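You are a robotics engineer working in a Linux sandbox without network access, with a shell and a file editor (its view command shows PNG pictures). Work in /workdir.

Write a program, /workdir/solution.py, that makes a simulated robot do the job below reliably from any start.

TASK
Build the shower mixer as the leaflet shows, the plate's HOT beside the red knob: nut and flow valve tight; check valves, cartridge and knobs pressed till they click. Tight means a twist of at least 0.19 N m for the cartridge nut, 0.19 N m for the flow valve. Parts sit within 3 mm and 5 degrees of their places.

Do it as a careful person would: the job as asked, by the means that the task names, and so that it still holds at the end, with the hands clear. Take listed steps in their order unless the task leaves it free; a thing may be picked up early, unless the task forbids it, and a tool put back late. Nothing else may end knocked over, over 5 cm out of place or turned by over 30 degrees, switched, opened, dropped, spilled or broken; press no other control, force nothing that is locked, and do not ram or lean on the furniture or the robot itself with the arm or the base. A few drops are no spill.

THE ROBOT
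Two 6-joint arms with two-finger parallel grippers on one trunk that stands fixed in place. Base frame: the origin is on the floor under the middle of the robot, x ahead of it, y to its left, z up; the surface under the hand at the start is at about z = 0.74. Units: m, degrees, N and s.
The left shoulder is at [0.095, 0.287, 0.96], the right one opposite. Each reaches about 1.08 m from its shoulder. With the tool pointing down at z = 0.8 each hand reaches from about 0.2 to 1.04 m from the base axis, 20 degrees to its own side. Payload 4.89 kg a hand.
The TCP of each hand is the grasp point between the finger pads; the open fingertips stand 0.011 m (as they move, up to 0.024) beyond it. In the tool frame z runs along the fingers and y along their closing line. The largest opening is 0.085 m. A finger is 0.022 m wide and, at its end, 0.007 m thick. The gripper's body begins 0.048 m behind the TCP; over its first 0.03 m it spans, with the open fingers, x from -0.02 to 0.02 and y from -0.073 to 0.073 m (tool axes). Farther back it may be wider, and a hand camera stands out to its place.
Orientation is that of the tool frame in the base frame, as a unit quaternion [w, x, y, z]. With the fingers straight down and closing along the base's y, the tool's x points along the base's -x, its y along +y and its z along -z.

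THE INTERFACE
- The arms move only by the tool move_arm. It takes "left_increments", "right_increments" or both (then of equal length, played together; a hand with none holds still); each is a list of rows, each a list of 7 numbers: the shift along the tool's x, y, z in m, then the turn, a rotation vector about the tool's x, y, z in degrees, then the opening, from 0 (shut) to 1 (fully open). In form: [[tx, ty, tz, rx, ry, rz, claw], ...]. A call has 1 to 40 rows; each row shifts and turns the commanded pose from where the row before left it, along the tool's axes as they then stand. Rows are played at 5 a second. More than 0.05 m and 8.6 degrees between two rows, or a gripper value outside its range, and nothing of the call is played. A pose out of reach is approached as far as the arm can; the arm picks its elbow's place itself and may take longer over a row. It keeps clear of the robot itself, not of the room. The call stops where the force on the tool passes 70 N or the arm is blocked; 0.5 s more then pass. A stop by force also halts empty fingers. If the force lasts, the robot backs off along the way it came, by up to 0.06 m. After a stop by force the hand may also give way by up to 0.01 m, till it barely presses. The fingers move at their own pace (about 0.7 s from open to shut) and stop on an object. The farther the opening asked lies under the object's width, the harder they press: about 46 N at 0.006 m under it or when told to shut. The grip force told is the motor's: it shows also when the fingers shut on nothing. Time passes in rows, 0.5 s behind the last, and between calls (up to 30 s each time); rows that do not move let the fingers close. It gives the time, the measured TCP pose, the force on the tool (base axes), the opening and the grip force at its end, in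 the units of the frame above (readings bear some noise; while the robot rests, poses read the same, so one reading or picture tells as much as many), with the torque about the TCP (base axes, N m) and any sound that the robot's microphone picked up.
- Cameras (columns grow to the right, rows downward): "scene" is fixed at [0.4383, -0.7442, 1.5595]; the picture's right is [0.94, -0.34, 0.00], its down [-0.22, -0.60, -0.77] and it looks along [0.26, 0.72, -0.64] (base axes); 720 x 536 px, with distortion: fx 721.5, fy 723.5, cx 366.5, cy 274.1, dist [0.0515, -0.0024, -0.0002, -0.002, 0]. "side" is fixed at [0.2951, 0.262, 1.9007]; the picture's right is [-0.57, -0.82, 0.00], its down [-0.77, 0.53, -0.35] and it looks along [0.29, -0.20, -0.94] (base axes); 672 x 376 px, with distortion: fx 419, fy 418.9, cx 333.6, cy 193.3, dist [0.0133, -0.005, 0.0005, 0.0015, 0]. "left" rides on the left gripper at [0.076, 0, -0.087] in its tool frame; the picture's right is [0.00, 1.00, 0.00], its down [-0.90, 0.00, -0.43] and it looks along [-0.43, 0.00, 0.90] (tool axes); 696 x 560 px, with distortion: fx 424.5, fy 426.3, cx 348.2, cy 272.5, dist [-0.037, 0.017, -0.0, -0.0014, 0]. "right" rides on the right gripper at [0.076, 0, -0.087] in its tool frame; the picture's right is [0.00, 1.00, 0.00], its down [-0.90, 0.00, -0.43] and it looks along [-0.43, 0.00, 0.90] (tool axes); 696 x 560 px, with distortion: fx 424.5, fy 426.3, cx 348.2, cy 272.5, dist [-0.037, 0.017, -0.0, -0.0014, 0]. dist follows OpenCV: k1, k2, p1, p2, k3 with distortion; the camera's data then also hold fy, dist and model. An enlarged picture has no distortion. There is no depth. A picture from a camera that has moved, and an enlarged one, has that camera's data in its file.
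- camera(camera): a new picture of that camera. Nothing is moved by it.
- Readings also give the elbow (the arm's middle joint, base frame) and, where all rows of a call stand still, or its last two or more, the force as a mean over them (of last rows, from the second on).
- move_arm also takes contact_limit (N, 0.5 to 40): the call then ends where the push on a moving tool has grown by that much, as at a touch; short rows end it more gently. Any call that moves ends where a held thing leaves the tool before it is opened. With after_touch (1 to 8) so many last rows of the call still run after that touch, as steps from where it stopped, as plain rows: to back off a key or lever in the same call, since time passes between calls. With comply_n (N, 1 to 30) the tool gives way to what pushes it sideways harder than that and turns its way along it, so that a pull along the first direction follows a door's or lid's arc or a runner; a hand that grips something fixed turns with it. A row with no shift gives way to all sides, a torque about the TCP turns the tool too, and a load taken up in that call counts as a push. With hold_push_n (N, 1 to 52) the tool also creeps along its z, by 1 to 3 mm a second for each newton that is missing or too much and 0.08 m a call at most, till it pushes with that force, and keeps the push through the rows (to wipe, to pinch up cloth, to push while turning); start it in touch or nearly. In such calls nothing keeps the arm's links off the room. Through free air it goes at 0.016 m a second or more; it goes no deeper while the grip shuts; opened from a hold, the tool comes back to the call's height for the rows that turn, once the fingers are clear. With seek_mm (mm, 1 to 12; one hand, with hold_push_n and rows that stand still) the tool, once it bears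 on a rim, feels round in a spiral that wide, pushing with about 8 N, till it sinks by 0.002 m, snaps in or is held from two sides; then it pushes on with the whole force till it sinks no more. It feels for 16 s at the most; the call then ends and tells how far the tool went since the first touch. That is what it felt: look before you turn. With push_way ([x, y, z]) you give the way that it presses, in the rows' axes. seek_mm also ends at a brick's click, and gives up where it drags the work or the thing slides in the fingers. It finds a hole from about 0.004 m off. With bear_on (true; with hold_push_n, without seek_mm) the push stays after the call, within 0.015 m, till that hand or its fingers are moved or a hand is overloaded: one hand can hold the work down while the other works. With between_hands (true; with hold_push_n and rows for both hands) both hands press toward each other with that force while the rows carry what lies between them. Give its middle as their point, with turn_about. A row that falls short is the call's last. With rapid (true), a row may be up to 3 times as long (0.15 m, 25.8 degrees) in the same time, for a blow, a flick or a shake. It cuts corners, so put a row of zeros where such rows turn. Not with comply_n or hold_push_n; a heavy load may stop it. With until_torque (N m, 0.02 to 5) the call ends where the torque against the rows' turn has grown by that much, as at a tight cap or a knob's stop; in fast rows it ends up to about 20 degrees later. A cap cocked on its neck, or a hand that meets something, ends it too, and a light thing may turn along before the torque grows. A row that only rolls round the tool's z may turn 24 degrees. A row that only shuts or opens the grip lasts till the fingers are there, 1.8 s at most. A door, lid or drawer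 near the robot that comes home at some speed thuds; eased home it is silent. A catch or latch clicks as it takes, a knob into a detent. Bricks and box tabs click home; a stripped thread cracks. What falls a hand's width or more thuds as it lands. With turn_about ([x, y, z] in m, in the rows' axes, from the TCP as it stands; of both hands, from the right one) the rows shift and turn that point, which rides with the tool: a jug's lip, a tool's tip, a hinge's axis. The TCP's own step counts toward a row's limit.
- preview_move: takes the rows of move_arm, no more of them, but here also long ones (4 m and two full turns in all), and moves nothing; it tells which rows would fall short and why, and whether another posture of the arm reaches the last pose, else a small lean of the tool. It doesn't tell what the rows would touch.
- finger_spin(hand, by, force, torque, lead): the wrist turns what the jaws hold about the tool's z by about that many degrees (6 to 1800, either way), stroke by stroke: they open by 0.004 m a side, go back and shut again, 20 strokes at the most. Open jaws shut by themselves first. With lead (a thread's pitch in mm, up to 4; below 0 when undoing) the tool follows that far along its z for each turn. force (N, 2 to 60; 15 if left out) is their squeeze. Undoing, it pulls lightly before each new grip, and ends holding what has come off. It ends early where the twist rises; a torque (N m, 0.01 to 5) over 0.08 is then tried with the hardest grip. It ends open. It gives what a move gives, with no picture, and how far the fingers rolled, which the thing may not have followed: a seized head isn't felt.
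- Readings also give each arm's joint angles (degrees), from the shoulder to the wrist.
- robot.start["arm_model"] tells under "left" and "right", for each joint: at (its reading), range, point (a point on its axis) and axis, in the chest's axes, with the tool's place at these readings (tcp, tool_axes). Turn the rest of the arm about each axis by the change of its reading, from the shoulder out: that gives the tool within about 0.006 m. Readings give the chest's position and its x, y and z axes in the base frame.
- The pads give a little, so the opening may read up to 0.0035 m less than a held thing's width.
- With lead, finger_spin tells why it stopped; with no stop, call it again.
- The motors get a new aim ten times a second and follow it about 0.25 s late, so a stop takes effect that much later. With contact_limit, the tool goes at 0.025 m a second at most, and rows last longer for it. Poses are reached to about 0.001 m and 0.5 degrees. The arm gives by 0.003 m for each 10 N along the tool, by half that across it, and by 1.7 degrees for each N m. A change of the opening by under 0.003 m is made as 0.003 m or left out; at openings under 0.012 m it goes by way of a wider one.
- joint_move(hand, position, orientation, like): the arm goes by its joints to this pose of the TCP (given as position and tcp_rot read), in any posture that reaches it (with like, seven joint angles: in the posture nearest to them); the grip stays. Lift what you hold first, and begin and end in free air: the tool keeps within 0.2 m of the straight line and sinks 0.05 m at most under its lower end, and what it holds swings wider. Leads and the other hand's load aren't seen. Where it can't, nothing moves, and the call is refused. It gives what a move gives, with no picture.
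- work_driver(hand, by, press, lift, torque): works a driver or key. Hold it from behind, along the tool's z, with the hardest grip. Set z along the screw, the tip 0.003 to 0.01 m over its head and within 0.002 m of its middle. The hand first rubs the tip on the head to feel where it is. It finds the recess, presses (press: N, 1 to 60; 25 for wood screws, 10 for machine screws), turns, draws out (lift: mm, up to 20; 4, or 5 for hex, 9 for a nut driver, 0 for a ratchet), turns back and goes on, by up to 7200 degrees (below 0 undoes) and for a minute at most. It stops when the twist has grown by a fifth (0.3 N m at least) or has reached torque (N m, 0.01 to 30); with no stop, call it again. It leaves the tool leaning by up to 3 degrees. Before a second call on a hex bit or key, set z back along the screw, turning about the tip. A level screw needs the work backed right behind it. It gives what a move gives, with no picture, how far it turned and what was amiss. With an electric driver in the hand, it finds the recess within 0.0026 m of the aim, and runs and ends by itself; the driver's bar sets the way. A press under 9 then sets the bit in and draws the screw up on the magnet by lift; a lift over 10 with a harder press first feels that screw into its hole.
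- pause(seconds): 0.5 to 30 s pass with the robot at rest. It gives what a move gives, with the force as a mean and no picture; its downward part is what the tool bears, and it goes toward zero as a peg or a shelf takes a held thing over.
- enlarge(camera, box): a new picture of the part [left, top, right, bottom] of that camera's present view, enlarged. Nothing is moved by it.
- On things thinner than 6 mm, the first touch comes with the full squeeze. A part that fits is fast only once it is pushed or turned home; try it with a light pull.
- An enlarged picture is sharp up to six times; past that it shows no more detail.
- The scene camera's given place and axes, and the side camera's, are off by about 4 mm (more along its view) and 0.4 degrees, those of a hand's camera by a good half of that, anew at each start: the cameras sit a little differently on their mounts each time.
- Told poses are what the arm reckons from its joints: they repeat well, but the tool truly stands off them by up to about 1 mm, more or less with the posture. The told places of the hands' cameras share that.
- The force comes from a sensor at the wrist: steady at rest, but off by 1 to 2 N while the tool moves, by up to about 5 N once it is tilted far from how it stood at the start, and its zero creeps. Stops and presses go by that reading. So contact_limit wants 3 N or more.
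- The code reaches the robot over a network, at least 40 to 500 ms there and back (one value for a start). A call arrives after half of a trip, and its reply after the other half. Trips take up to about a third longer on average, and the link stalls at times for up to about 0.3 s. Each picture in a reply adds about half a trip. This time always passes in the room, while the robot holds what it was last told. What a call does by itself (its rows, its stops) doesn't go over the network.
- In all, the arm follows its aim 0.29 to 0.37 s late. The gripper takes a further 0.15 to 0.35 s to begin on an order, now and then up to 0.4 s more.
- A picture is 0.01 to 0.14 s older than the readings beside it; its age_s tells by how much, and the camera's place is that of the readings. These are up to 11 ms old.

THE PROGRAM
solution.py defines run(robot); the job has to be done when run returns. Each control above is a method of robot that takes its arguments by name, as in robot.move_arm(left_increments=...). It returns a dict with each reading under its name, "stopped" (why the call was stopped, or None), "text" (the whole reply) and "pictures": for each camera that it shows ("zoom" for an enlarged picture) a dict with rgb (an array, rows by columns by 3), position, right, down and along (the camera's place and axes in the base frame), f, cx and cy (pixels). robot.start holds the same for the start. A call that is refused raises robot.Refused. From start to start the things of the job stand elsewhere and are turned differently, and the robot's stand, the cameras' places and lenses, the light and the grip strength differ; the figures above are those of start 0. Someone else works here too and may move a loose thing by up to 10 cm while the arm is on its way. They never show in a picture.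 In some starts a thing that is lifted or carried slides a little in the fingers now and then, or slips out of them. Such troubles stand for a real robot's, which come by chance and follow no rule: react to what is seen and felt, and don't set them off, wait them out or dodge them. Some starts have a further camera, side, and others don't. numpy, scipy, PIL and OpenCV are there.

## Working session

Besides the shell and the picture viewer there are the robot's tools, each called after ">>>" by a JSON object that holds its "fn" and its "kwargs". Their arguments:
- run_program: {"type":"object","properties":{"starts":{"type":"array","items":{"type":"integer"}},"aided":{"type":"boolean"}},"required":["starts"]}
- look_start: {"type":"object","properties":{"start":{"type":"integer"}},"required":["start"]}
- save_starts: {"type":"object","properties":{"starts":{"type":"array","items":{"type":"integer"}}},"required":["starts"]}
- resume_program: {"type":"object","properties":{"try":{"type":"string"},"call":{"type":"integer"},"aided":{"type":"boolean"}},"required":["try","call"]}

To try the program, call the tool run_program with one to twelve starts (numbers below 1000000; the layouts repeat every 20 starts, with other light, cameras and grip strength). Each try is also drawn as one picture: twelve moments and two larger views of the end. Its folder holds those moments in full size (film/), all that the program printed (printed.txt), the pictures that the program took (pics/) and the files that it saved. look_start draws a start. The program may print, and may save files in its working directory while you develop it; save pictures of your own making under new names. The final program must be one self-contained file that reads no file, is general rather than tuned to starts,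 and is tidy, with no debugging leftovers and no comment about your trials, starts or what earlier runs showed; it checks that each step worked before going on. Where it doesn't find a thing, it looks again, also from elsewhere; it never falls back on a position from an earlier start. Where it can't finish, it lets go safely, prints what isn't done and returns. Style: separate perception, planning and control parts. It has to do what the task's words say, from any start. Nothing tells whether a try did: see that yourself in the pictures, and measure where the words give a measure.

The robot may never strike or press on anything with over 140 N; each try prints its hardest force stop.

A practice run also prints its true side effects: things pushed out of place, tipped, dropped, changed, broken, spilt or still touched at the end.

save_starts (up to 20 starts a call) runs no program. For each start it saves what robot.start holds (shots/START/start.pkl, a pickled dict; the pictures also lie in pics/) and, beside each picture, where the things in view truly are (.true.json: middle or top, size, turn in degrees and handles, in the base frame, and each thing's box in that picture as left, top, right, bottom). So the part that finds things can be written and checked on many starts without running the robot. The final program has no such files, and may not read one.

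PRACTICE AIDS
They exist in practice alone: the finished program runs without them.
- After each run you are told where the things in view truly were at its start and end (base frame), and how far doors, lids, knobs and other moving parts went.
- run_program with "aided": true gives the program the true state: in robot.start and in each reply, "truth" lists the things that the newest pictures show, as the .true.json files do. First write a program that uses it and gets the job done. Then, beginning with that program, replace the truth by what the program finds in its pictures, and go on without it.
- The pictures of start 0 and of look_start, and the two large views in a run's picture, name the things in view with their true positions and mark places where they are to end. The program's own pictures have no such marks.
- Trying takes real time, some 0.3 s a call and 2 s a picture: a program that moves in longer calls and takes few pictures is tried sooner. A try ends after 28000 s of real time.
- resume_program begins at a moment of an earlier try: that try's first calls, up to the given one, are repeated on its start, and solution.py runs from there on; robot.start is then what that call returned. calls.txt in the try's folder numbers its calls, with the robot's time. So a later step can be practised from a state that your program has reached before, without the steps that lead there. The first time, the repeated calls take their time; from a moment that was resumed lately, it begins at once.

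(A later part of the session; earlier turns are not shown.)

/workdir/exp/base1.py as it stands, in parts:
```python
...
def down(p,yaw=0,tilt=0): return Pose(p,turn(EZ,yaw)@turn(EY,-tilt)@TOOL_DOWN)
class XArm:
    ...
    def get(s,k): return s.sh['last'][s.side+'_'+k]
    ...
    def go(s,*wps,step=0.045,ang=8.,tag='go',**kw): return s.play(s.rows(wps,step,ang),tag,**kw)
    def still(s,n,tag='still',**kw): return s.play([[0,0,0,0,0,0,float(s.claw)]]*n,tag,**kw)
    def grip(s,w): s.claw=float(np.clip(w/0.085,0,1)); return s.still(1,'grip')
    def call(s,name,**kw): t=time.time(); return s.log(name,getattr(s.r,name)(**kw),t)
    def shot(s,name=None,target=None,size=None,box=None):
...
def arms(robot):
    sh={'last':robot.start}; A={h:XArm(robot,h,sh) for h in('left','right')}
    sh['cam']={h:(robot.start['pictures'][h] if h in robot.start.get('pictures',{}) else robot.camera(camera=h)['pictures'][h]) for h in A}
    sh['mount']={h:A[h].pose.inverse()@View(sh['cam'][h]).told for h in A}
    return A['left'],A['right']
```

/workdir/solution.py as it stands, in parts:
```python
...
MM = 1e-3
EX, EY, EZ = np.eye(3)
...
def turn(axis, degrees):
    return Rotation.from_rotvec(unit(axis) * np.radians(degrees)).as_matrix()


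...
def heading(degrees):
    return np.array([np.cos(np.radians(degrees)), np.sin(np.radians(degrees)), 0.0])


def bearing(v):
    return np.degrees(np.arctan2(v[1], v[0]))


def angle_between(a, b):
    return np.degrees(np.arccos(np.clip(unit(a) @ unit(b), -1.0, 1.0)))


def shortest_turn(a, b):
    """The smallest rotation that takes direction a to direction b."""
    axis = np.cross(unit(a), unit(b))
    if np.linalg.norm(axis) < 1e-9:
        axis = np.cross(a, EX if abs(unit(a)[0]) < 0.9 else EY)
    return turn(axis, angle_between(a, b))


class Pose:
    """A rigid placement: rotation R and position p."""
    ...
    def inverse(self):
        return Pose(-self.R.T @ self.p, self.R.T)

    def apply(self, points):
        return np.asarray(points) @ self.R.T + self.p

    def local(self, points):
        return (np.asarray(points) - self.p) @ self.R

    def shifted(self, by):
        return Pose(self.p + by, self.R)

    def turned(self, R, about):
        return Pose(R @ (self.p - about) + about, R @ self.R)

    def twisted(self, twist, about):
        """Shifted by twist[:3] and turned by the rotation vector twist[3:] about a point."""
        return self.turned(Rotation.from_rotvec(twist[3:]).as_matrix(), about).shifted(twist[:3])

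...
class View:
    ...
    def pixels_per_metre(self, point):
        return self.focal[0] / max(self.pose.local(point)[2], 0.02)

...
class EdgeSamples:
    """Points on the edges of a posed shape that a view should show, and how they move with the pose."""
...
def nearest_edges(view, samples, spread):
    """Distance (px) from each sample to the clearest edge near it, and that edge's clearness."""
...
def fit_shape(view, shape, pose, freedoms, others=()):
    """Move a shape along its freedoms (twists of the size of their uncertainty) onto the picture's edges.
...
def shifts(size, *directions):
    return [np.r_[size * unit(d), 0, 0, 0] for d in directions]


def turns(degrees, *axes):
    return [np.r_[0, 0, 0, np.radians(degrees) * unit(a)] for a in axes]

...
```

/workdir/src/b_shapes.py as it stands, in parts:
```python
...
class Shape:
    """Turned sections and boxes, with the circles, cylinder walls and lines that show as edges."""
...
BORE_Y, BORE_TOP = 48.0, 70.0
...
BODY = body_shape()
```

View /workdir/tmp/m1.png

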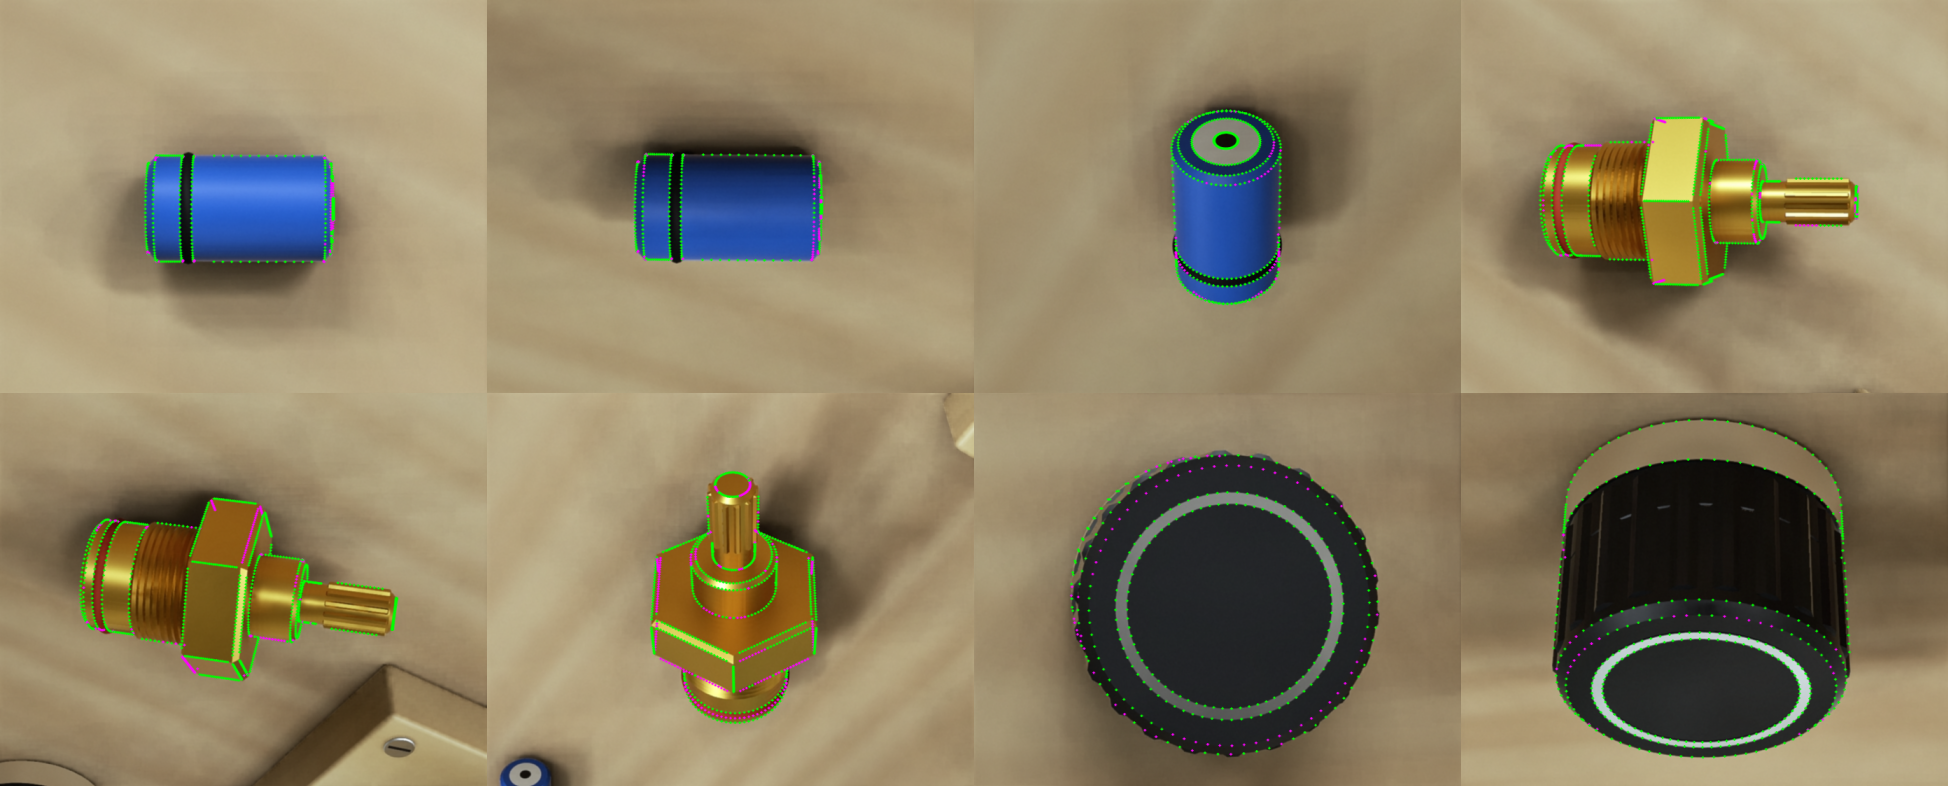

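```bash
cd /workdir; cat >> src/b_shapes.py <<'E'

def turned_shape(outline, circles, walls, lines=()):
    height = max(h for _, h in outline)
    return Shape(height / 2, [(0, 0, outline)], (), [(0, 0, *c) for c in circles], [(0, 0, *w) for w in walls], lines)


def hexagon_lines():
    lines = []
    for angle in range(0, 360, 60):
        a, b = heading(angle), heading(angle + 60)
        lines += [(r * a + h * EZ, r * b + h * EZ) for r, h in ((20, 24), (20, 34.8), (18.8, 36))]
        lines.append((20 * a + 24 * EZ, 20 * a + 34.8 * EZ))
    return lines


def plate_shape():
    """The cover plate, in the body's axes: its labels lie at -x, COLD and HOT at +y."""
    sections, circles, lines = [], [], []
    for side in (-1, 1):
        y = side * BORE_Y
        sections.append((0, y, [(26.05, 3), (26.05, 14), (28.3, 14), (29.4, 13), (29.4, 3)]))
        circles += [(0, y, 26.1, 13.7), (0, y, 28.3, 14), (0, y, 29.4, 13), (0, y, 29.4, 3)]
        lines += [((side * 55, -94, 3), (side * 55, 94, 3)), ((-54, side * 94.7, 3), (54, side * 94.7, 3))]
        lines += [((x, side * 10, 3), (x, side * 86, 3)) for x in (-48, -35)]
        lines += [((-48, side * y, 3), (-35, side * y, 3)) for y in (10, 86)]
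    return Shape(3, sections, (), circles, (), lines)


STEM = [(4.4, 5), (4.9, 5), (4.9, 18.8), (3.4, 20), (0, 20)]

CHECK_VALVE = turned_shape(
    [(0, 0), (5.7, 0), (6.7, 1), (6.7, 22.2), (5.9, 23), (0, 23)],
    [(5.7, 0), (6.7, 1), (6.7, 4.3), (6.7, 5.7), (6.7, 22.2), (5.9, 23), (4.2, 23.2), (1.5, 23.35)],
    [(6.7, 1, 4), (6.7, 6, 22)])
CARTRIDGE = turned_shape(
    [(0, 0), (12, 0), (13, 1.2), (13, 33.4), (12.4, 34), (9, 34), (9, 51), (8, 52), (4.4, 52)]
    + [(r, 52 + h) for r, h in STEM],
    [(12, 0), (9, 34), (9, 51), (8, 52), (4.4, 52), (3.4, 72)]
    + [(13.03, h) for h in (1.2, 3.75, 5.25, 7, 14, 15.75, 17.25, 19, 26, 28.25, 29.75, 33.4)],
    [(13.05, 6, 15), (13.05, 18, 27), (9, 35, 51), (4.4, 52.5, 56.5), (4.95, 58, 70)])
FLOW_VALVE = turned_shape(
    [(0, 0), (11.2, 0), (12.2, 1), (12.2, 11), (12.9, 11), (12.9, 24), (17.3, 24), (17.3, 35), (16.3, 36), (9, 36),
     (9, 45), (8, 46), (4.4, 46)] + [(r, 46 + h) for r, h in STEM],
    [(11.2, 0), (12.2, 1), (12.2, 2.95), (12.2, 5.05), (12.4, 11), (9, 36), (9, 45), (8, 46), (4.4, 46), (3.4, 66)],
    [(12.2, 5.5, 11), (12.9, 12, 24), (9, 36, 45), (4.4, 46.5, 50.5), (4.95, 52, 64)], hexagon_lines())
NUT = turned_shape(
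    [(18, 0), (22, 0), (22.5, 0.5), (22.5, 20.75), (21.3, 22), (9.7, 22), (9.7, 19), (18, 19)],
    [(22.3, 0.5), (22.5, 20.75), (21.3, 22), (9.7, 21.7)], [(22.45, 2, 19)])
SLEEVE = turned_shape(
    [(23.2, 0), (28, 0), (28, 33.5), (25.65, 34), (25.65, 57), (24.7, 58), (23.2, 58)],
    [(28, 0.2), (28, 33.55), (25.65, 34.1), (25.65, 57), (24.7, 58), (23.2, 57.7), (23.2, 0.2)],
    [(28, 2, 33), (25.65, 35, 57)])
KNOB = turned_shape(
    [(0, 0), (22, 0), (22, 7.6), (21.4, 7.6), (21.4, 32.1), (19.85, 33.65), (0, 33.65)],
    [(22, 0), (22, 7.6), (21.4, 32.1), (19.85, 33.65), (16.1, 34), (14.5, 34)], [(22, 0, 7.6), (22, 10, 30)])
PLATE = plate_shape()

E
cat > exp/base2.py <<'E'
def tip(w): return np.interp(w,[0,.014,.030,.045,.056,.07,.085],[.0243,.0246,.0236,.0219,.0199,.0163,.0112])
def finger_boxes(T,w):
    out=[]
    for s in(-1,1):
        out.append((T@Pose([0,s*(w/2+.0068),tip(w)-.019]),np.array([.0118,.0073,.0198])))
        out.append((T@Pose([0,s*(w/2+.02),tip(w)-.06]),np.array([.02,.024,.024])))
    return out
def setup0(robot):
    L,R=arms(robot)
    R.fix=Pose().twisted(np.r_[np.array([3.73,-0.45,2.66])*MM,np.radians([0.17,-0.16,-0.08])],np.zeros(3)); R.body=Pose(np.array([696.05,122.56,740.7])*MM,turn(EZ,7.685))
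    L.fix=Pose().twisted(np.r_[np.array([-3.87,-1.57,-1.74])*MM,np.radians([0.21,-0.06,-0.37])],np.zeros(3)); L.body=Pose(np.array([695.4,122.86,740.02])*MM,turn(EZ,8.01))
    return L,R
def snap(A,name,target,size):
    v=A.shot(name,target,size); v.occluders=finger_boxes(A.pose,A.get('width')+(.001 if A.get('finger_force')>5 else 0)); return v
def dbg(name,v,items):
    im=v.rgb[:,:,::-1].copy()
    for shape,pose in items:
        s=EdgeSamples(v,shape,pose,shifts(1e-3,EX))
        if s.count==0: continue
        fine=max(1.0,0.12*MM*v.pixels_per_metre(pose.apply(shape.middle))); g,c=nearest_edges(v,s,fine)
        for p,rr,ww in zip(s.uv,g,c): cv2.circle(im,tuple(np.round(p*8).astype(int)),9,(0,255,0) if abs(rr)<fine and ww>.3 else (255,0,255),-1,cv2.LINE_AA,3)
    cv2.imwrite(name+'_fit.png',im)
def lying(shape,mid,yaw,tilt=90): return Pose(mid,turn(EZ,yaw)@turn(EY,tilt))@Pose(-shape.middle)
def see(A,name,shape,pose,free,size,others=()):
    v=snap(A,name,pose.apply(shape.middle),size); p,q=fit_shape(v,shape,pose,free,others); dbg(name,v,[(shape,p)])
    print('  SEE',name,'mid',p.apply(shape.middle)*1e3,'axis',p.axis*57.3,'yaw %.1f'%bearing(p.R[:,0]),'moved',(p.apply(shape.middle)-pose.apply(shape.middle))*1e3,'q %.2f'%q); return p
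def exact(A,T,tol=.0003):
    for k in range(4):
        A.go(T,tag='exact')
        if np.linalg.norm(A.pose.p-T.p)<tol: break
def held(A,name,shape,rel,size,hexa=False):
    T=A.pose; p=T@rel
    p=see(A,name,shape,p,shifts(.0015,*T.R.T)+turns(3,p.R[:,0],p.R[:,1])+(turns(5,p.axis) if hexa else []),size)
    rel=T.inverse()@p; print('  HELD foot',rel.p*1e3,'axis',rel.axis*57.3); return rel
def stand(A,name,shape,pose,width,h,lift,spot,yaw2,size,hexa=False):
    yaw=bearing(pose.axis)
    def plan(pose):
        T=down([0,0,0],bearing(pose.axis),-50); c=pose.apply([0,0,h]); c[2]=.74+lift
        return Pose(c-T.R@np.array([-.011,0,tip(width)]),T.R)
    G=plan(pose); A.claw=(width+.014)/.085
    pre=G.shifted(-.07*G.axis)
    A.go(down([pre.p[0],pre.p[1],.95],yaw/2),down(pre.p+[0,0,.05],yaw,-50),pre); A.still(1)
    pose=see(A,name+'_lie',shape,pose,shifts(.003,EX,EY)+turns(5,EZ)+(turns(5,pose.axis) if hexa else []),size)
    G=plan(pose); exact(A,G.shifted(-.02*G.axis),.0005); A.go(G,step=.004,contact_limit=4); A.grip(0); A.still(2)
    rel=A.pose.inverse()@pose
    A.go(G.shifted(.03*EZ)); rel=held(A,name+'_h1',shape,rel,size,hexa)
    tilt=angle_between(pose.axis,EZ)-50
    A.go(down(G.p+.09*EZ,yaw,-50),down([*spot,.86],yaw2,tilt)); rel=held(A,name+'_h2',shape,rel,size,hexa)
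    P=A.pose@rel; T=A.pose.turned(shortest_turn(P.axis,EZ),P.p); T=T.shifted(np.array([*spot,.74])-(T@rel).p)
    A.go(T.shifted(.008*EZ)); A.go(T.shifted(-.003*EZ),step=.0015,contact_limit=3,tag='setdown'); print('  foot',(A.pose@rel).p*1e3)
    P=A.pose@rel
    A.grip(width+.014); A.go(A.pose.shifted(-.06*A.pose.axis+.01*EZ))
    return Pose([*P.p[:2],.74],shortest_turn(P.axis,EZ)@P.R)
def take(A,name,shape,pose,width,h,yaw,size,hexa=False):
    def plan(pose): return down(pose.p+EZ*(h+tip(width)),yaw)
    G=plan(pose); A.claw=min(1,(width+.016)/.085); pre=G.shifted(.075*EZ)
    A.go(Pose([*A.pose.p[:2],max(A.pose.p[2],pre.p[2],.88)],A.pose.R),down([*pre.p[:2],max(pre.p[2],.88)],yaw),pre); A.still(1)
    pose=see(A,name+'_st',shape,pose,shifts(.003,EX,EY)+(turns(15,EZ) if hexa else []),size)
    if hexa: yaw+=(bearing(pose.R[:,0])-yaw+30)%60-30
    G=plan(pose); A.go(G.shifted(.02*EZ),step=.004,contact_limit=4); A.go(G,step=.004,contact_limit=4); A.grip(0); A.still(2)
    rel=A.pose.inverse()@pose; print('  expect foot',rel.p*1e3)
    A.go(G.shifted(.03*EZ)); return held(A,name+'_h3',shape,rel,size,hexa)
def hover(A,name,shape,rel,xy,z,size,hexa=False,yaw=0,others=()):
    T=down([0,0,0],bearing(A.body.R[:,0])+yaw)
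    def aim(body,rel,dz):
        P=T@rel; U=T.turned(shortest_turn(P.axis,EZ),P.p); return U.shifted(body.apply(np.array([*xy,z+dz])*MM)-(U@rel).p)
    H=aim(A.body,rel,8); top=max(H.p[2],.74+.085+rel.p[2],.74+.02+z*MM+rel.p[2])
    A.go(Pose([*A.pose.p[:2],top],A.pose.R),Pose([*H.p[:2],top],H.R),H); A.still(1)
    rel=held(A,name+'_h4',shape,rel,size,hexa)
    body=see(A,name+'_body',BODY,A.body,shifts(.001,EX,EY,EZ)+turns(.3,EZ),.2,[(shape,A.pose@rel)]+list(others))
    exact(A,aim(body,rel,2)); print('  foot in body',body.local((A.pose@rel).p)*1e3)
    return rel,body
def depth(A,rel,body): print('  FOOT',body.local((A.pose@rel).p)*1e3)
E
cat > exp/e4.py <<'E'
def run(robot):
    L,R=setup0(robot)
    L.go(down([0.40,0.62,1.08]))
    p=stand(R,'blue',CHECK_VALVE,lying(CHECK_VALVE,[.652,-.1456,.7467],124),.0134,.0158,.0009,[.55,-.2],30,.04)
    rel=take(R,'blue',CHECK_VALVE,p,.0134,.012,8,.04)
    rel,body=hover(R,'blue',CHECK_VALVE,rel,(-17,0),50,.04)
    R.go(R.pose.shifted(-.014*EZ),step=.001,contact_limit=4,tag='insert'); depth(R,rel,body); R.call('pause',seconds=.5)
    for f in (8,15,25,35,45):
        r=R.still(8,hold_push_n=f,tag=f'push{f}'); depth(R,rel,body)
        if 'click' in r['text']: print(r['text']); break
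    held(R,'blue_h5',CHECK_VALVE,rel,.04)
    R.grip(.024); R.go(R.pose.shifted(.06*EZ)); R.still(1)
    see(R,'blue_done',CHECK_VALVE,body@Pose([-.017,0,.04]),shifts(.003,EZ),.06,[(BODY,body)])
E
cat src/a_*.py src/b_*.py src/c_*.py exp/base1.py exp/base2.py exp/e4.py > solution.py; cat > show.sh <<'E'
#!/bin/bash
# show.sh RUN : compact log
sed 's/real=[0-9.]* //; s/stop=None//; s/\[\]//; s/the commanded pose now[^"]*//g; s/stop=stopped in row/stop@/; s/\["stopped in row[^"]*"\]//; s/the force on the tool changed by as much as was asked/touch/g' runs/$1*/printed.txt | cut -c1-${2:-330}
E
chmod +x show.sh
```

```text
(no output)
```

>>> {"fn": "run_program", "kwargs": {"starts": [0]}}

```text
start 0: the program ran to its end; ended at 75 s after 45 calls; force stops 0; side effects: none; picture: runs/005_start0/film.png
truly, at the start (base frame, m): trim sleeve middle [0.782, 0.252, 0.769], turned -114.0 degrees; trim sleeve middle [0.657, 0.442, 0.769], turned -180.0 degrees; cover plate middle [0.829, -0.212, 0.747], turned -132.0 degrees; red check valve middle [0.591, 0.142, 0.747], turned -107.0 degrees; blue check valve middle [0.651, -0.146, 0.747], turned -56.0 degrees; thermostat cartridge middle [0.496, 0.061, 0.753], turned 178.0 degrees; cartridge nut middle [0.408, 0.338, 0.751], turned 2.0 degrees; flow valve middle [0.642, -0.044, 0.759], turned -140.0 degrees; temperature knob middle [0.762, 0.339, 0.757], turned 78.0 degrees; flow knob middle [0.767, -0.024, 0.757], turned 172.0 degrees
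truly, at the end (base frame, m): trim sleeve middle [0.782, 0.252, 0.769], turned -114.0 degrees; trim sleeve middle [0.657, 0.442, 0.769], turned -180.0 degrees; cover plate middle [0.829, -0.212, 0.747], turned -132.0 degrees; red check valve middle [0.591, 0.142, 0.747], turned -107.0 degrees; blue check valve middle [0.678, 0.12, 0.792], turned -128.0 degrees; thermostat cartridge middle [0.496, 0.061, 0.753], turned 178.0 degrees; cartridge nut middle [0.408, 0.338, 0.751], turned 2.0 degrees; flow valve middle [0.642, -0.044, 0.759], turned -140.0 degrees; temperature knob middle [0.762, 0.339, 0.757], turned 78.0 degrees; flow knob middle [0.767, -0.024, 0.757], turned 172.0 degrees; leaflet middle [0.96, 0.146, 0.873], turned -82.0 degrees
.03 -0.14 -0.23] q 0.83
exact right t=48.6 real=1.8 p=[679.3 119.5 828.8] F=[-0.5, 0.7, 0.3] T=[-0.11, -0.07, 0.01] w=13.9 g=45.8 stop=None []
exact right t=49.7 real=1.3 p=[679.5 120.4 827.6] F=[-0.6, 0.1, 0.3] T=[-0.02, -0.09, 0.01] w=13.9 g=46.0 stop=None []
exact right t=50.8 real=1.3 p=[679.6 120.5 828.8] F=[-0.3, 0.0, 0.7] T=[0.0, -0.05, 0.02] w=13.9 g=45.7 stop=None []
exact right t=51.8 real=1.7 p=[679.2 119.4 827.7] F=[0.2, 0.4, 0.6] T=[-0.04, 0.02, 0.01] w=13.9 g=46.2 stop=None []
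  foot in body [-17.41  -0.84  51.51]
insert right t=55.7 real=4.6 p=[679.5 119.9 817.5] F=[0.4, 0.1, 1.7] T=[-0.02, 0.06, 0.01] w=13.9 g=45.4 stop=stopped in row 15 (right hand): the force on the tool changed by as much as was asked; the commanded pose now lies on the row's line, as far along as the tool got ["stopped in row 15 (right hand): the force on the tool changed by as much as was asked; the commanded pose now lies on the row's line, as far along as the tool got"]
  FOOT [-17.11  -0.31  41.31]
pause right t=57.0 real=1.7 p=[679.5 119.9 817.6] F=[0.3, 0.1, 1.2] T=[-0.03, 0.04, 0.02] w=13.9 g=46.3 stop=None []
push8 right t=59.5 real=3.4 p=[679.8 120.3 817.4] F=[-0.4, 0.1, 7.9] T=[-0.04, 0.03, 0.01] w=13.9 g=45.8 stop=None []
  FOOT [-16.69   0.04  41.21]
push15 right t=61.9 real=3.2 p=[679.4 120.  816.6] F=[-3.3, -2.3, 16.0] T=[-0.09, 0.14, 0.02] w=13.9 g=45.2 stop=None ['heard: snap']
  FOOT [-17.13  -0.21  40.41]
push25 right t=64.4 real=3.2 p=[679.4 119.9 816.5] F=[-4.4, -1.5, 23.0] T=[-0.07, 0.07, 0.0] w=13.9 g=46.0 stop=None []
  FOOT [-17.06  -0.24  40.31]
push35 right t=66.9 real=4.0 p=[679.9 119.9 814.4] F=[-7.4, -3.2, 33.9] T=[-0.27, 0.09, 0.06] w=13.9 g=45.2 stop=None []
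  FOOT [-16.5   -0.31  38.21]
push45 right t=69.4 real=3.9 p=[679.9 119.9 814.4] F=[-9.7, -5.2, 43.5] T=[-0.12, 0.26, 0.01] w=13.9 g=45.7 stop=None []
  FOOT [-16.43  -0.31  38.21]
  SEE blue_h5 mid [681.78 120.55 789.7 ] axis [-2.14 -0.03 57.26] yaw 29.4 moved [ 1.99  0.63 -0.48] q 0.68
  HELD foot [-2.3   0.35 36.19] axis [  2.01   0.24 -57.26]
grip right t=72.2 real=3.1 p=[679.8 119.9 814.4] F=[-0.3, 0.1, 0.4] T=[-0.02, -0.04, 0.02] w=24.5 g=0.1 stop=None []
go right t=73.4 real=1.5 p=[679.4 119.2 851.4] F=[0.1, 0.1, 0.5] T=[-0.04, 0.01, 0.0] w=24.5 g=0.2 stop=None []
still right t=74.5 real=1.0 p=[679.5 119.2 851.5] F=[0.2, 0.8, 1.0] T=[-0.11, 0.03, 0.0] w=24.5 g=0.0 stop=None []
  SEE blue_done mid [679.23 120.15 791.98] axis [ 0.   0.  57.3] yaw 7.7 moved [0.   0.   0.01] q 0.38
```

```bash
cd /workdir && ls -la . src exp runs && cat src/a_geometry.py src/b_shapes.py
```

```text
.:
total 76
drwxr-xr-x  9 agent agent  4096 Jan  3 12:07 .
drwxr-xr-x 22 root  root   4096 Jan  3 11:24 ..
drwxr-xr-x  2 agent agent  4096 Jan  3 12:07 exp
drwxr-xr-x  2 agent agent  4096 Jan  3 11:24 pics
drwxr-xr-x  6 agent agent  4096 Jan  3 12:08 runs
drwxr-xr-x 22 agent agent  4096 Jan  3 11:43 shots
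-rwxr-xr-x  1 agent agent   290 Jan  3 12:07 show.sh
-rw-r--r--  1 agent agent 29188 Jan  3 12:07 solution.py
drwxr-xr-x  2 agent agent  4096 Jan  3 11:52 src
drwxr-xr-x  3 agent agent  4096 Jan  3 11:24 start0
drwxr-xr-x  2 agent agent  4096 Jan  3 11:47 tmp
-rw-r--r--  1 agent agent   637 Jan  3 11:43 tools_montage.py

exp:
total 84
drwxr-xr-x 2 agent agent 4096 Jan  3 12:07 .
drwxr-xr-x 9 agent agent 4096 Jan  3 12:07 ..
-rw-r--r-- 1 agent agent 2138 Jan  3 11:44 base0.py
-rw-r--r-- 1 agent agent 4551 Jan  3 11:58 base1.py
-rw-r--r-- 1 agent agent 5004 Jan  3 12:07 base2.py
-rw-r--r-- 1 agent agent 1128 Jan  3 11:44 e1.py
-rw-r--r-- 1 agent agent 1325 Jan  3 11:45 e2.py
-rw-r--r-- 1 agent agent 2097 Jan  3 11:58 e3.py
-rw-r--r-- 1 agent agent  769 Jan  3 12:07 e4.py
-rw-r--r-- 1 agent agent 5466 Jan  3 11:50 fit0.py
-rw-r--r-- 1 agent agent  860 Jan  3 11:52 lib.py
-rw-r--r-- 1 agent agent 1976 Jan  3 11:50 m_body.py
-rw-r--r-- 1 agent agent 1272 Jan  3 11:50 m_body2.py
-rw-r--r-- 1 agent agent 6253 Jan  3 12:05 m_parts.py
-rw-r--r-- 1 agent agent 1544 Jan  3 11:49 meas.py
-rw-r--r-- 1 agent agent 1163 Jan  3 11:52 t1.py
-rw-r--r-- 1 agent agent 1286 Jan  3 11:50 xbody.pkl

runs:
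total 24
drwxr-xr-x 6 agent agent 4096 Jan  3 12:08 .
drwxr-xr-x 9 agent agent 4096 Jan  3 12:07 ..
drwxr-xr-x 4 agent agent 4096 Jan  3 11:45 002_start0
drwxr-xr-x 4 agent agent 4096 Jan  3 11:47 003_start0
drwxr-xr-x 4 agent agent 4096 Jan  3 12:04 004_start0
drwxr-xr-x 4 agent agent 4096 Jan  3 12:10 005_start0

src:
total 32
drwxr-xr-x 2 agent agent 4096 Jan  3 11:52 .
drwxr-xr-x 9 agent agent 4096 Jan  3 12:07 ..
-rw-r--r-- 1 agent agent 2248 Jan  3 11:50 a_geometry.py
-rw-r--r-- 1 agent agent 7421 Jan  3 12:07 b_shapes.py
-rw-r--r-- 1 agent agent 9195 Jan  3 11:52 c_vision.py
import cv2
import numpy as np
from scipy.spatial.transform import Rotation

# ======================================================================================
# Geometry
# ======================================================================================

MM = 1e-3
EX, EY, EZ = np.eye(3)
TOOL_DOWN = np.diag([-1.0, 1.0, -1.0])


def unit(v):
    v = np.asarray(v, float)
    return v / np.maximum(np.linalg.norm(v, axis=-1, keepdims=True), 1e-12)


def turn(axis, degrees):
    return Rotation.from_rotvec(unit(axis) * np.radians(degrees)).as_matrix()


def rotvec(R):
    return Rotation.from_matrix(R).as_rotvec()


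def heading(degrees):
    return np.array([np.cos(np.radians(degrees)), np.sin(np.radians(degrees)), 0.0])


def bearing(v):
    return np.degrees(np.arctan2(v[1], v[0]))


def angle_between(a, b):
    return np.degrees(np.arccos(np.clip(unit(a) @ unit(b), -1.0, 1.0)))


def shortest_turn(a, b):
    """The smallest rotation that takes direction a to direction b."""
    axis = np.cross(unit(a), unit(b))
    if np.linalg.norm(axis) < 1e-9:
        axis = np.cross(a, EX if abs(unit(a)[0]) < 0.9 else EY)
    return turn(axis, angle_between(a, b))


class Pose:
    """A rigid placement: rotation R and position p."""

    def __init__(self, p=(0.0, 0.0, 0.0), R=np.eye(3)):
        self.p = np.array(p, float)
        self.R = np.array(R, float)

    def __matmul__(self, other):
        return Pose(self.R @ other.p + self.p, self.R @ other.R)

    def inverse(self):
        return Pose(-self.R.T @ self.p, self.R.T)

    def apply(self, points):
        return np.asarray(points) @ self.R.T + self.p

    def local(self, points):
        return (np.asarray(points) - self.p) @ self.R

    def shifted(self, by):
        return Pose(self.p + by, self.R)

    def turned(self, R, about):
        return Pose(R @ (self.p - about) + about, R @ self.R)

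    def twisted(self, twist, about):
        """Shifted by twist[:3] and turned by the rotation vector twist[3:] about a point."""
        return self.turned(Rotation.from_rotvec(twist[3:]).as_matrix(), about).shifted(twist[:3])

    @property
    def axis(self):
        return self.R[:, 2]


def orthonormal(M):
    u, _, vt = np.linalg.svd(M)
    return u @ vt

# ======================================================================================
# Shapes of the things (sizes in mm; z along a part's axis, from its foot)
# ======================================================================================


class Shape:
    """Turned sections and boxes, with the circles, cylinder walls and lines that show as edges."""

    SPACING = 1.1
    SIGHT_STEPS = np.r_[np.arange(0.6, 8, 0.6), np.arange(8, 90, 2.0)]

    def __init__(self, middle, sections=(), boxes=(), circles=(), walls=(), lines=()):
        self.middle = np.array([0, 0, middle]) * MM
        self.boxes = np.array(boxes, float).reshape(-1, 2, 3)
        self.walls = walls
        self.sections = []
        for x, y, outline in sections:
            table = np.zeros((1200, 400), np.uint8)
            cv2.fillPoly(table, [np.round(np.array(outline) * 10 + [0, 10]).astype(np.int32)], 1)
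            self.sections.append((x, y, cv2.erode(table, np.ones((5, 5), np.uint8)) > 0))
        points, tangents = [], []
        for x, y, radius, height in circles:
            a = np.linspace(0, 2 * np.pi, int(2 * np.pi * radius / self.SPACING), endpoint=False)
            points.append(np.c_[x + radius * np.cos(a), y + radius * np.sin(a), 0 * a + height])
            tangents.append(np.c_[-np.sin(a), np.cos(a), 0 * a])
        for start, end in np.array(lines, float).reshape(-1, 2, 3):
            points.append(self._between(start, end))
            tangents.append(np.tile(unit(end - start), (len(points[-1]), 1)))
        self.points, self.tangents = np.vstack(points), np.vstack(tangents)

    def _between(self, start, end):
        count = int(np.clip(np.linalg.norm(end - start) / (0.7 * self.SPACING), 2, 40))
        return start + ((np.arange(count) + 0.5) / count)[:, None] * (end - start)

    def edges(self, eye):
        """Points and tangents of the edges seen from the eye, in the shape's frame (m)."""
        points, tangents = [self.points], [self.tangents]
        for x, y, radius, low, high in self.walls:
            way = eye[:2] / MM - [x, y]
            if np.linalg.norm(way) > 1.5 * radius:
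                aside = np.degrees(np.arccos(radius / np.linalg.norm(way)))
                for side in (aside, -aside):
                    foot = np.array([x, y, 0]) + radius * heading(bearing(way) + side)
                    points.append(self._between(foot + low * EZ, foot + high * EZ))
                    tangents.append(np.tile(EZ, (len(points[-1]), 1)))
        points, tangents = np.vstack(points) * MM, np.vstack(tangents)
        seen = ~self.hides(points, eye)
        return points[seen], tangents[seen]

    def hides(self, points, eye):
        """Whether the shape stands between the points and the eye, all in its own frame (m)."""
        sight = points[:, None] / MM + unit(eye - points)[:, None] * self.SIGHT_STEPS[:, None]
        hidden = np.zeros(len(points), bool)
        for x, y, table in self.sections:
            radius = np.minimum(np.hypot(sight[..., 0] - x, sight[..., 1] - y) * 10 + 0.5, table.shape[1] - 1)
            height = np.clip(sight[..., 2] * 10 + 10.5, 0, table.shape[0] - 1)
            hidden |= table[height.astype(int), radius.astype(int)].any(1)
        for low, high in self.boxes:
            hidden |= box_hides(points / MM, eye / MM, low + 0.25, high - 0.25)
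        return hidden


SOCKET_X, SOCKET_TOP = 17.0, 50.0
BORE_Y, BORE_TOP = 48.0, 70.0


def body_shape():
    """The mixer's body on its board: x from the blue socket to the red, y toward the cartridge's bore."""
    sections, circles, walls = [], [], []
    for side in (-1, 1):
        x, y = side * SOCKET_X, side * BORE_Y
        sections += [(x, 0, [(7.3, 40), (7.3, 48.8), (8.5, 50), (10.75, 50), (10.75, 40)]),
                     (0, y, [(13.4, 40), (13.4, 68.5), (14.7, 70), (17.4, 70), (17.4, 47.5), (21.2, 47.5),
                             (22.6, 46.2), (22.6, 40)])]
        circles += [(x, 0, 10.75, 50), (x, 0, 8.5, 50), (x, 0, 10.75, 44.9), (0, y, 13.4, 68.5),
                    (0, y, 22.6, 46.2), (0, y, 22.6, 40), (side * 49, 95, 4, 18.3), (side * 49, -95, 4, 18.3)]
        walls += [(x, 0, 10.75, 45, 50), (0, y, 22.6, 40, 46)]
    boxes = [((-30, -78, 18), (30, 78, 40)), ((-55, -10, 18), (55, 10, 40)), ((-10, -95, 18), (10, 0, 40))]
    return Shape(45, sections, boxes, circles, walls)


BODY = body_shape()


def turned_shape(outline, circles, walls, lines=()):
    height = max(h for _, h in outline)
    return Shape(height / 2, [(0, 0, outline)], (), [(0, 0, *c) for c in circles], [(0, 0, *w) for w in walls], lines)


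def hexagon_lines():
    lines = []
    for angle in range(0, 360, 60):
        a, b = heading(angle), heading(angle + 60)
        lines += [(r * a + h * EZ, r * b + h * EZ) for r, h in ((20, 24), (20, 34.8), (18.8, 36))]
        lines.append((20 * a + 24 * EZ, 20 * a + 34.8 * EZ))
    return lines


def plate_shape():
    """The cover plate, in the body's axes: its labels lie at -x, COLD and HOT at +y."""
    sections, circles, lines = [], [], []
    for side in (-1, 1):
        y = side * BORE_Y
        sections.append((0, y, [(26.05, 3), (26.05, 14), (28.3, 14), (29.4, 13), (29.4, 3)]))
        circles += [(0, y, 26.1, 13.7), (0, y, 28.3, 14), (0, y, 29.4, 13), (0, y, 29.4, 3)]
        lines += [((side * 55, -94, 3), (side * 55, 94, 3)), ((-54, side * 94.7, 3), (54, side * 94.7, 3))]
        lines += [((x, side * 10, 3), (x, side * 86, 3)) for x in (-48, -35)]
        lines += [((-48, side * y, 3), (-35, side * y, 3)) for y in (10, 86)]
    return Shape(3, sections, (), circles, (), lines)


STEM = [(4.4, 5), (4.9, 5), (4.9, 18.8), (3.4, 20), (0, 20)]

CHECK_VALVE = turned_shape(
    [(0, 0), (5.7, 0), (6.7, 1), (6.7, 22.2), (5.9, 23), (0, 23)],
    [(5.7, 0), (6.7, 1), (6.7, 4.3), (6.7, 5.7), (6.7, 22.2), (5.9, 23), (4.2, 23.2), (1.5, 23.35)],
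    [(6.7, 1, 4), (6.7, 6, 22)])
CARTRIDGE = turned_shape(
    [(0, 0), (12, 0), (13, 1.2), (13, 33.4), (12.4, 34), (9, 34), (9, 51), (8, 52), (4.4, 52)]
    + [(r, 52 + h) for r, h in STEM],
    [(12, 0), (9, 34), (9, 51), (8, 52), (4.4, 52), (3.4, 72)]
    + [(13.03, h) for h in (1.2, 3.75, 5.25, 7, 14, 15.75, 17.25, 19, 26, 28.25, 29.75, 33.4)],
    [(13.05, 6, 15), (13.05, 18, 27), (9, 35, 51), (4.4, 52.5, 56.5), (4.95, 58, 70)])
FLOW_VALVE = turned_shape(
    [(0, 0), (11.2, 0), (12.2, 1), (12.2, 11), (12.9, 11), (12.9, 24), (17.3, 24), (17.3, 35), (16.3, 36), (9, 36),
     (9, 45), (8, 46), (4.4, 46)] + [(r, 46 + h) for r, h in STEM],
    [(11.2, 0), (12.2, 1), (12.2, 2.95), (12.2, 5.05), (12.4, 11), (9, 36), (9, 45), (8, 46), (4.4, 46), (3.4, 66)],
    [(12.2, 5.5, 11), (12.9, 12, 24), (9, 36, 45), (4.4, 46.5, 50.5), (4.95, 52, 64)], hexagon_lines())
NUT = turned_shape(
    [(18, 0), (22, 0), (22.5, 0.5), (22.5, 20.75), (21.3, 22), (9.7, 22), (9.7, 19), (18, 19)],
    [(22.3, 0.5), (22.5, 20.75), (21.3, 22), (9.7, 21.7)], [(22.45, 2, 19)])
SLEEVE = turned_shape(
    [(23.2, 0), (28, 0), (28, 33.5), (25.65, 34), (25.65, 57), (24.7, 58), (23.2, 58)],
    [(28, 0.2), (28, 33.55), (25.65, 34.1), (25.65, 57), (24.7, 58), (23.2, 57.7), (23.2, 0.2)],
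    [(28, 2, 33), (25.65, 35, 57)])
KNOB = turned_shape(
    [(0, 0), (22, 0), (22, 7.6), (21.4, 7.6), (21.4, 32.1), (19.85, 33.65), (0, 33.65)],
    [(22, 0), (22, 7.6), (21.4, 32.1), (19.85, 33.65), (16.1, 34), (14.5, 34)], [(22, 0, 7.6), (22, 10, 30)])
PLATE = plate_shape()
```

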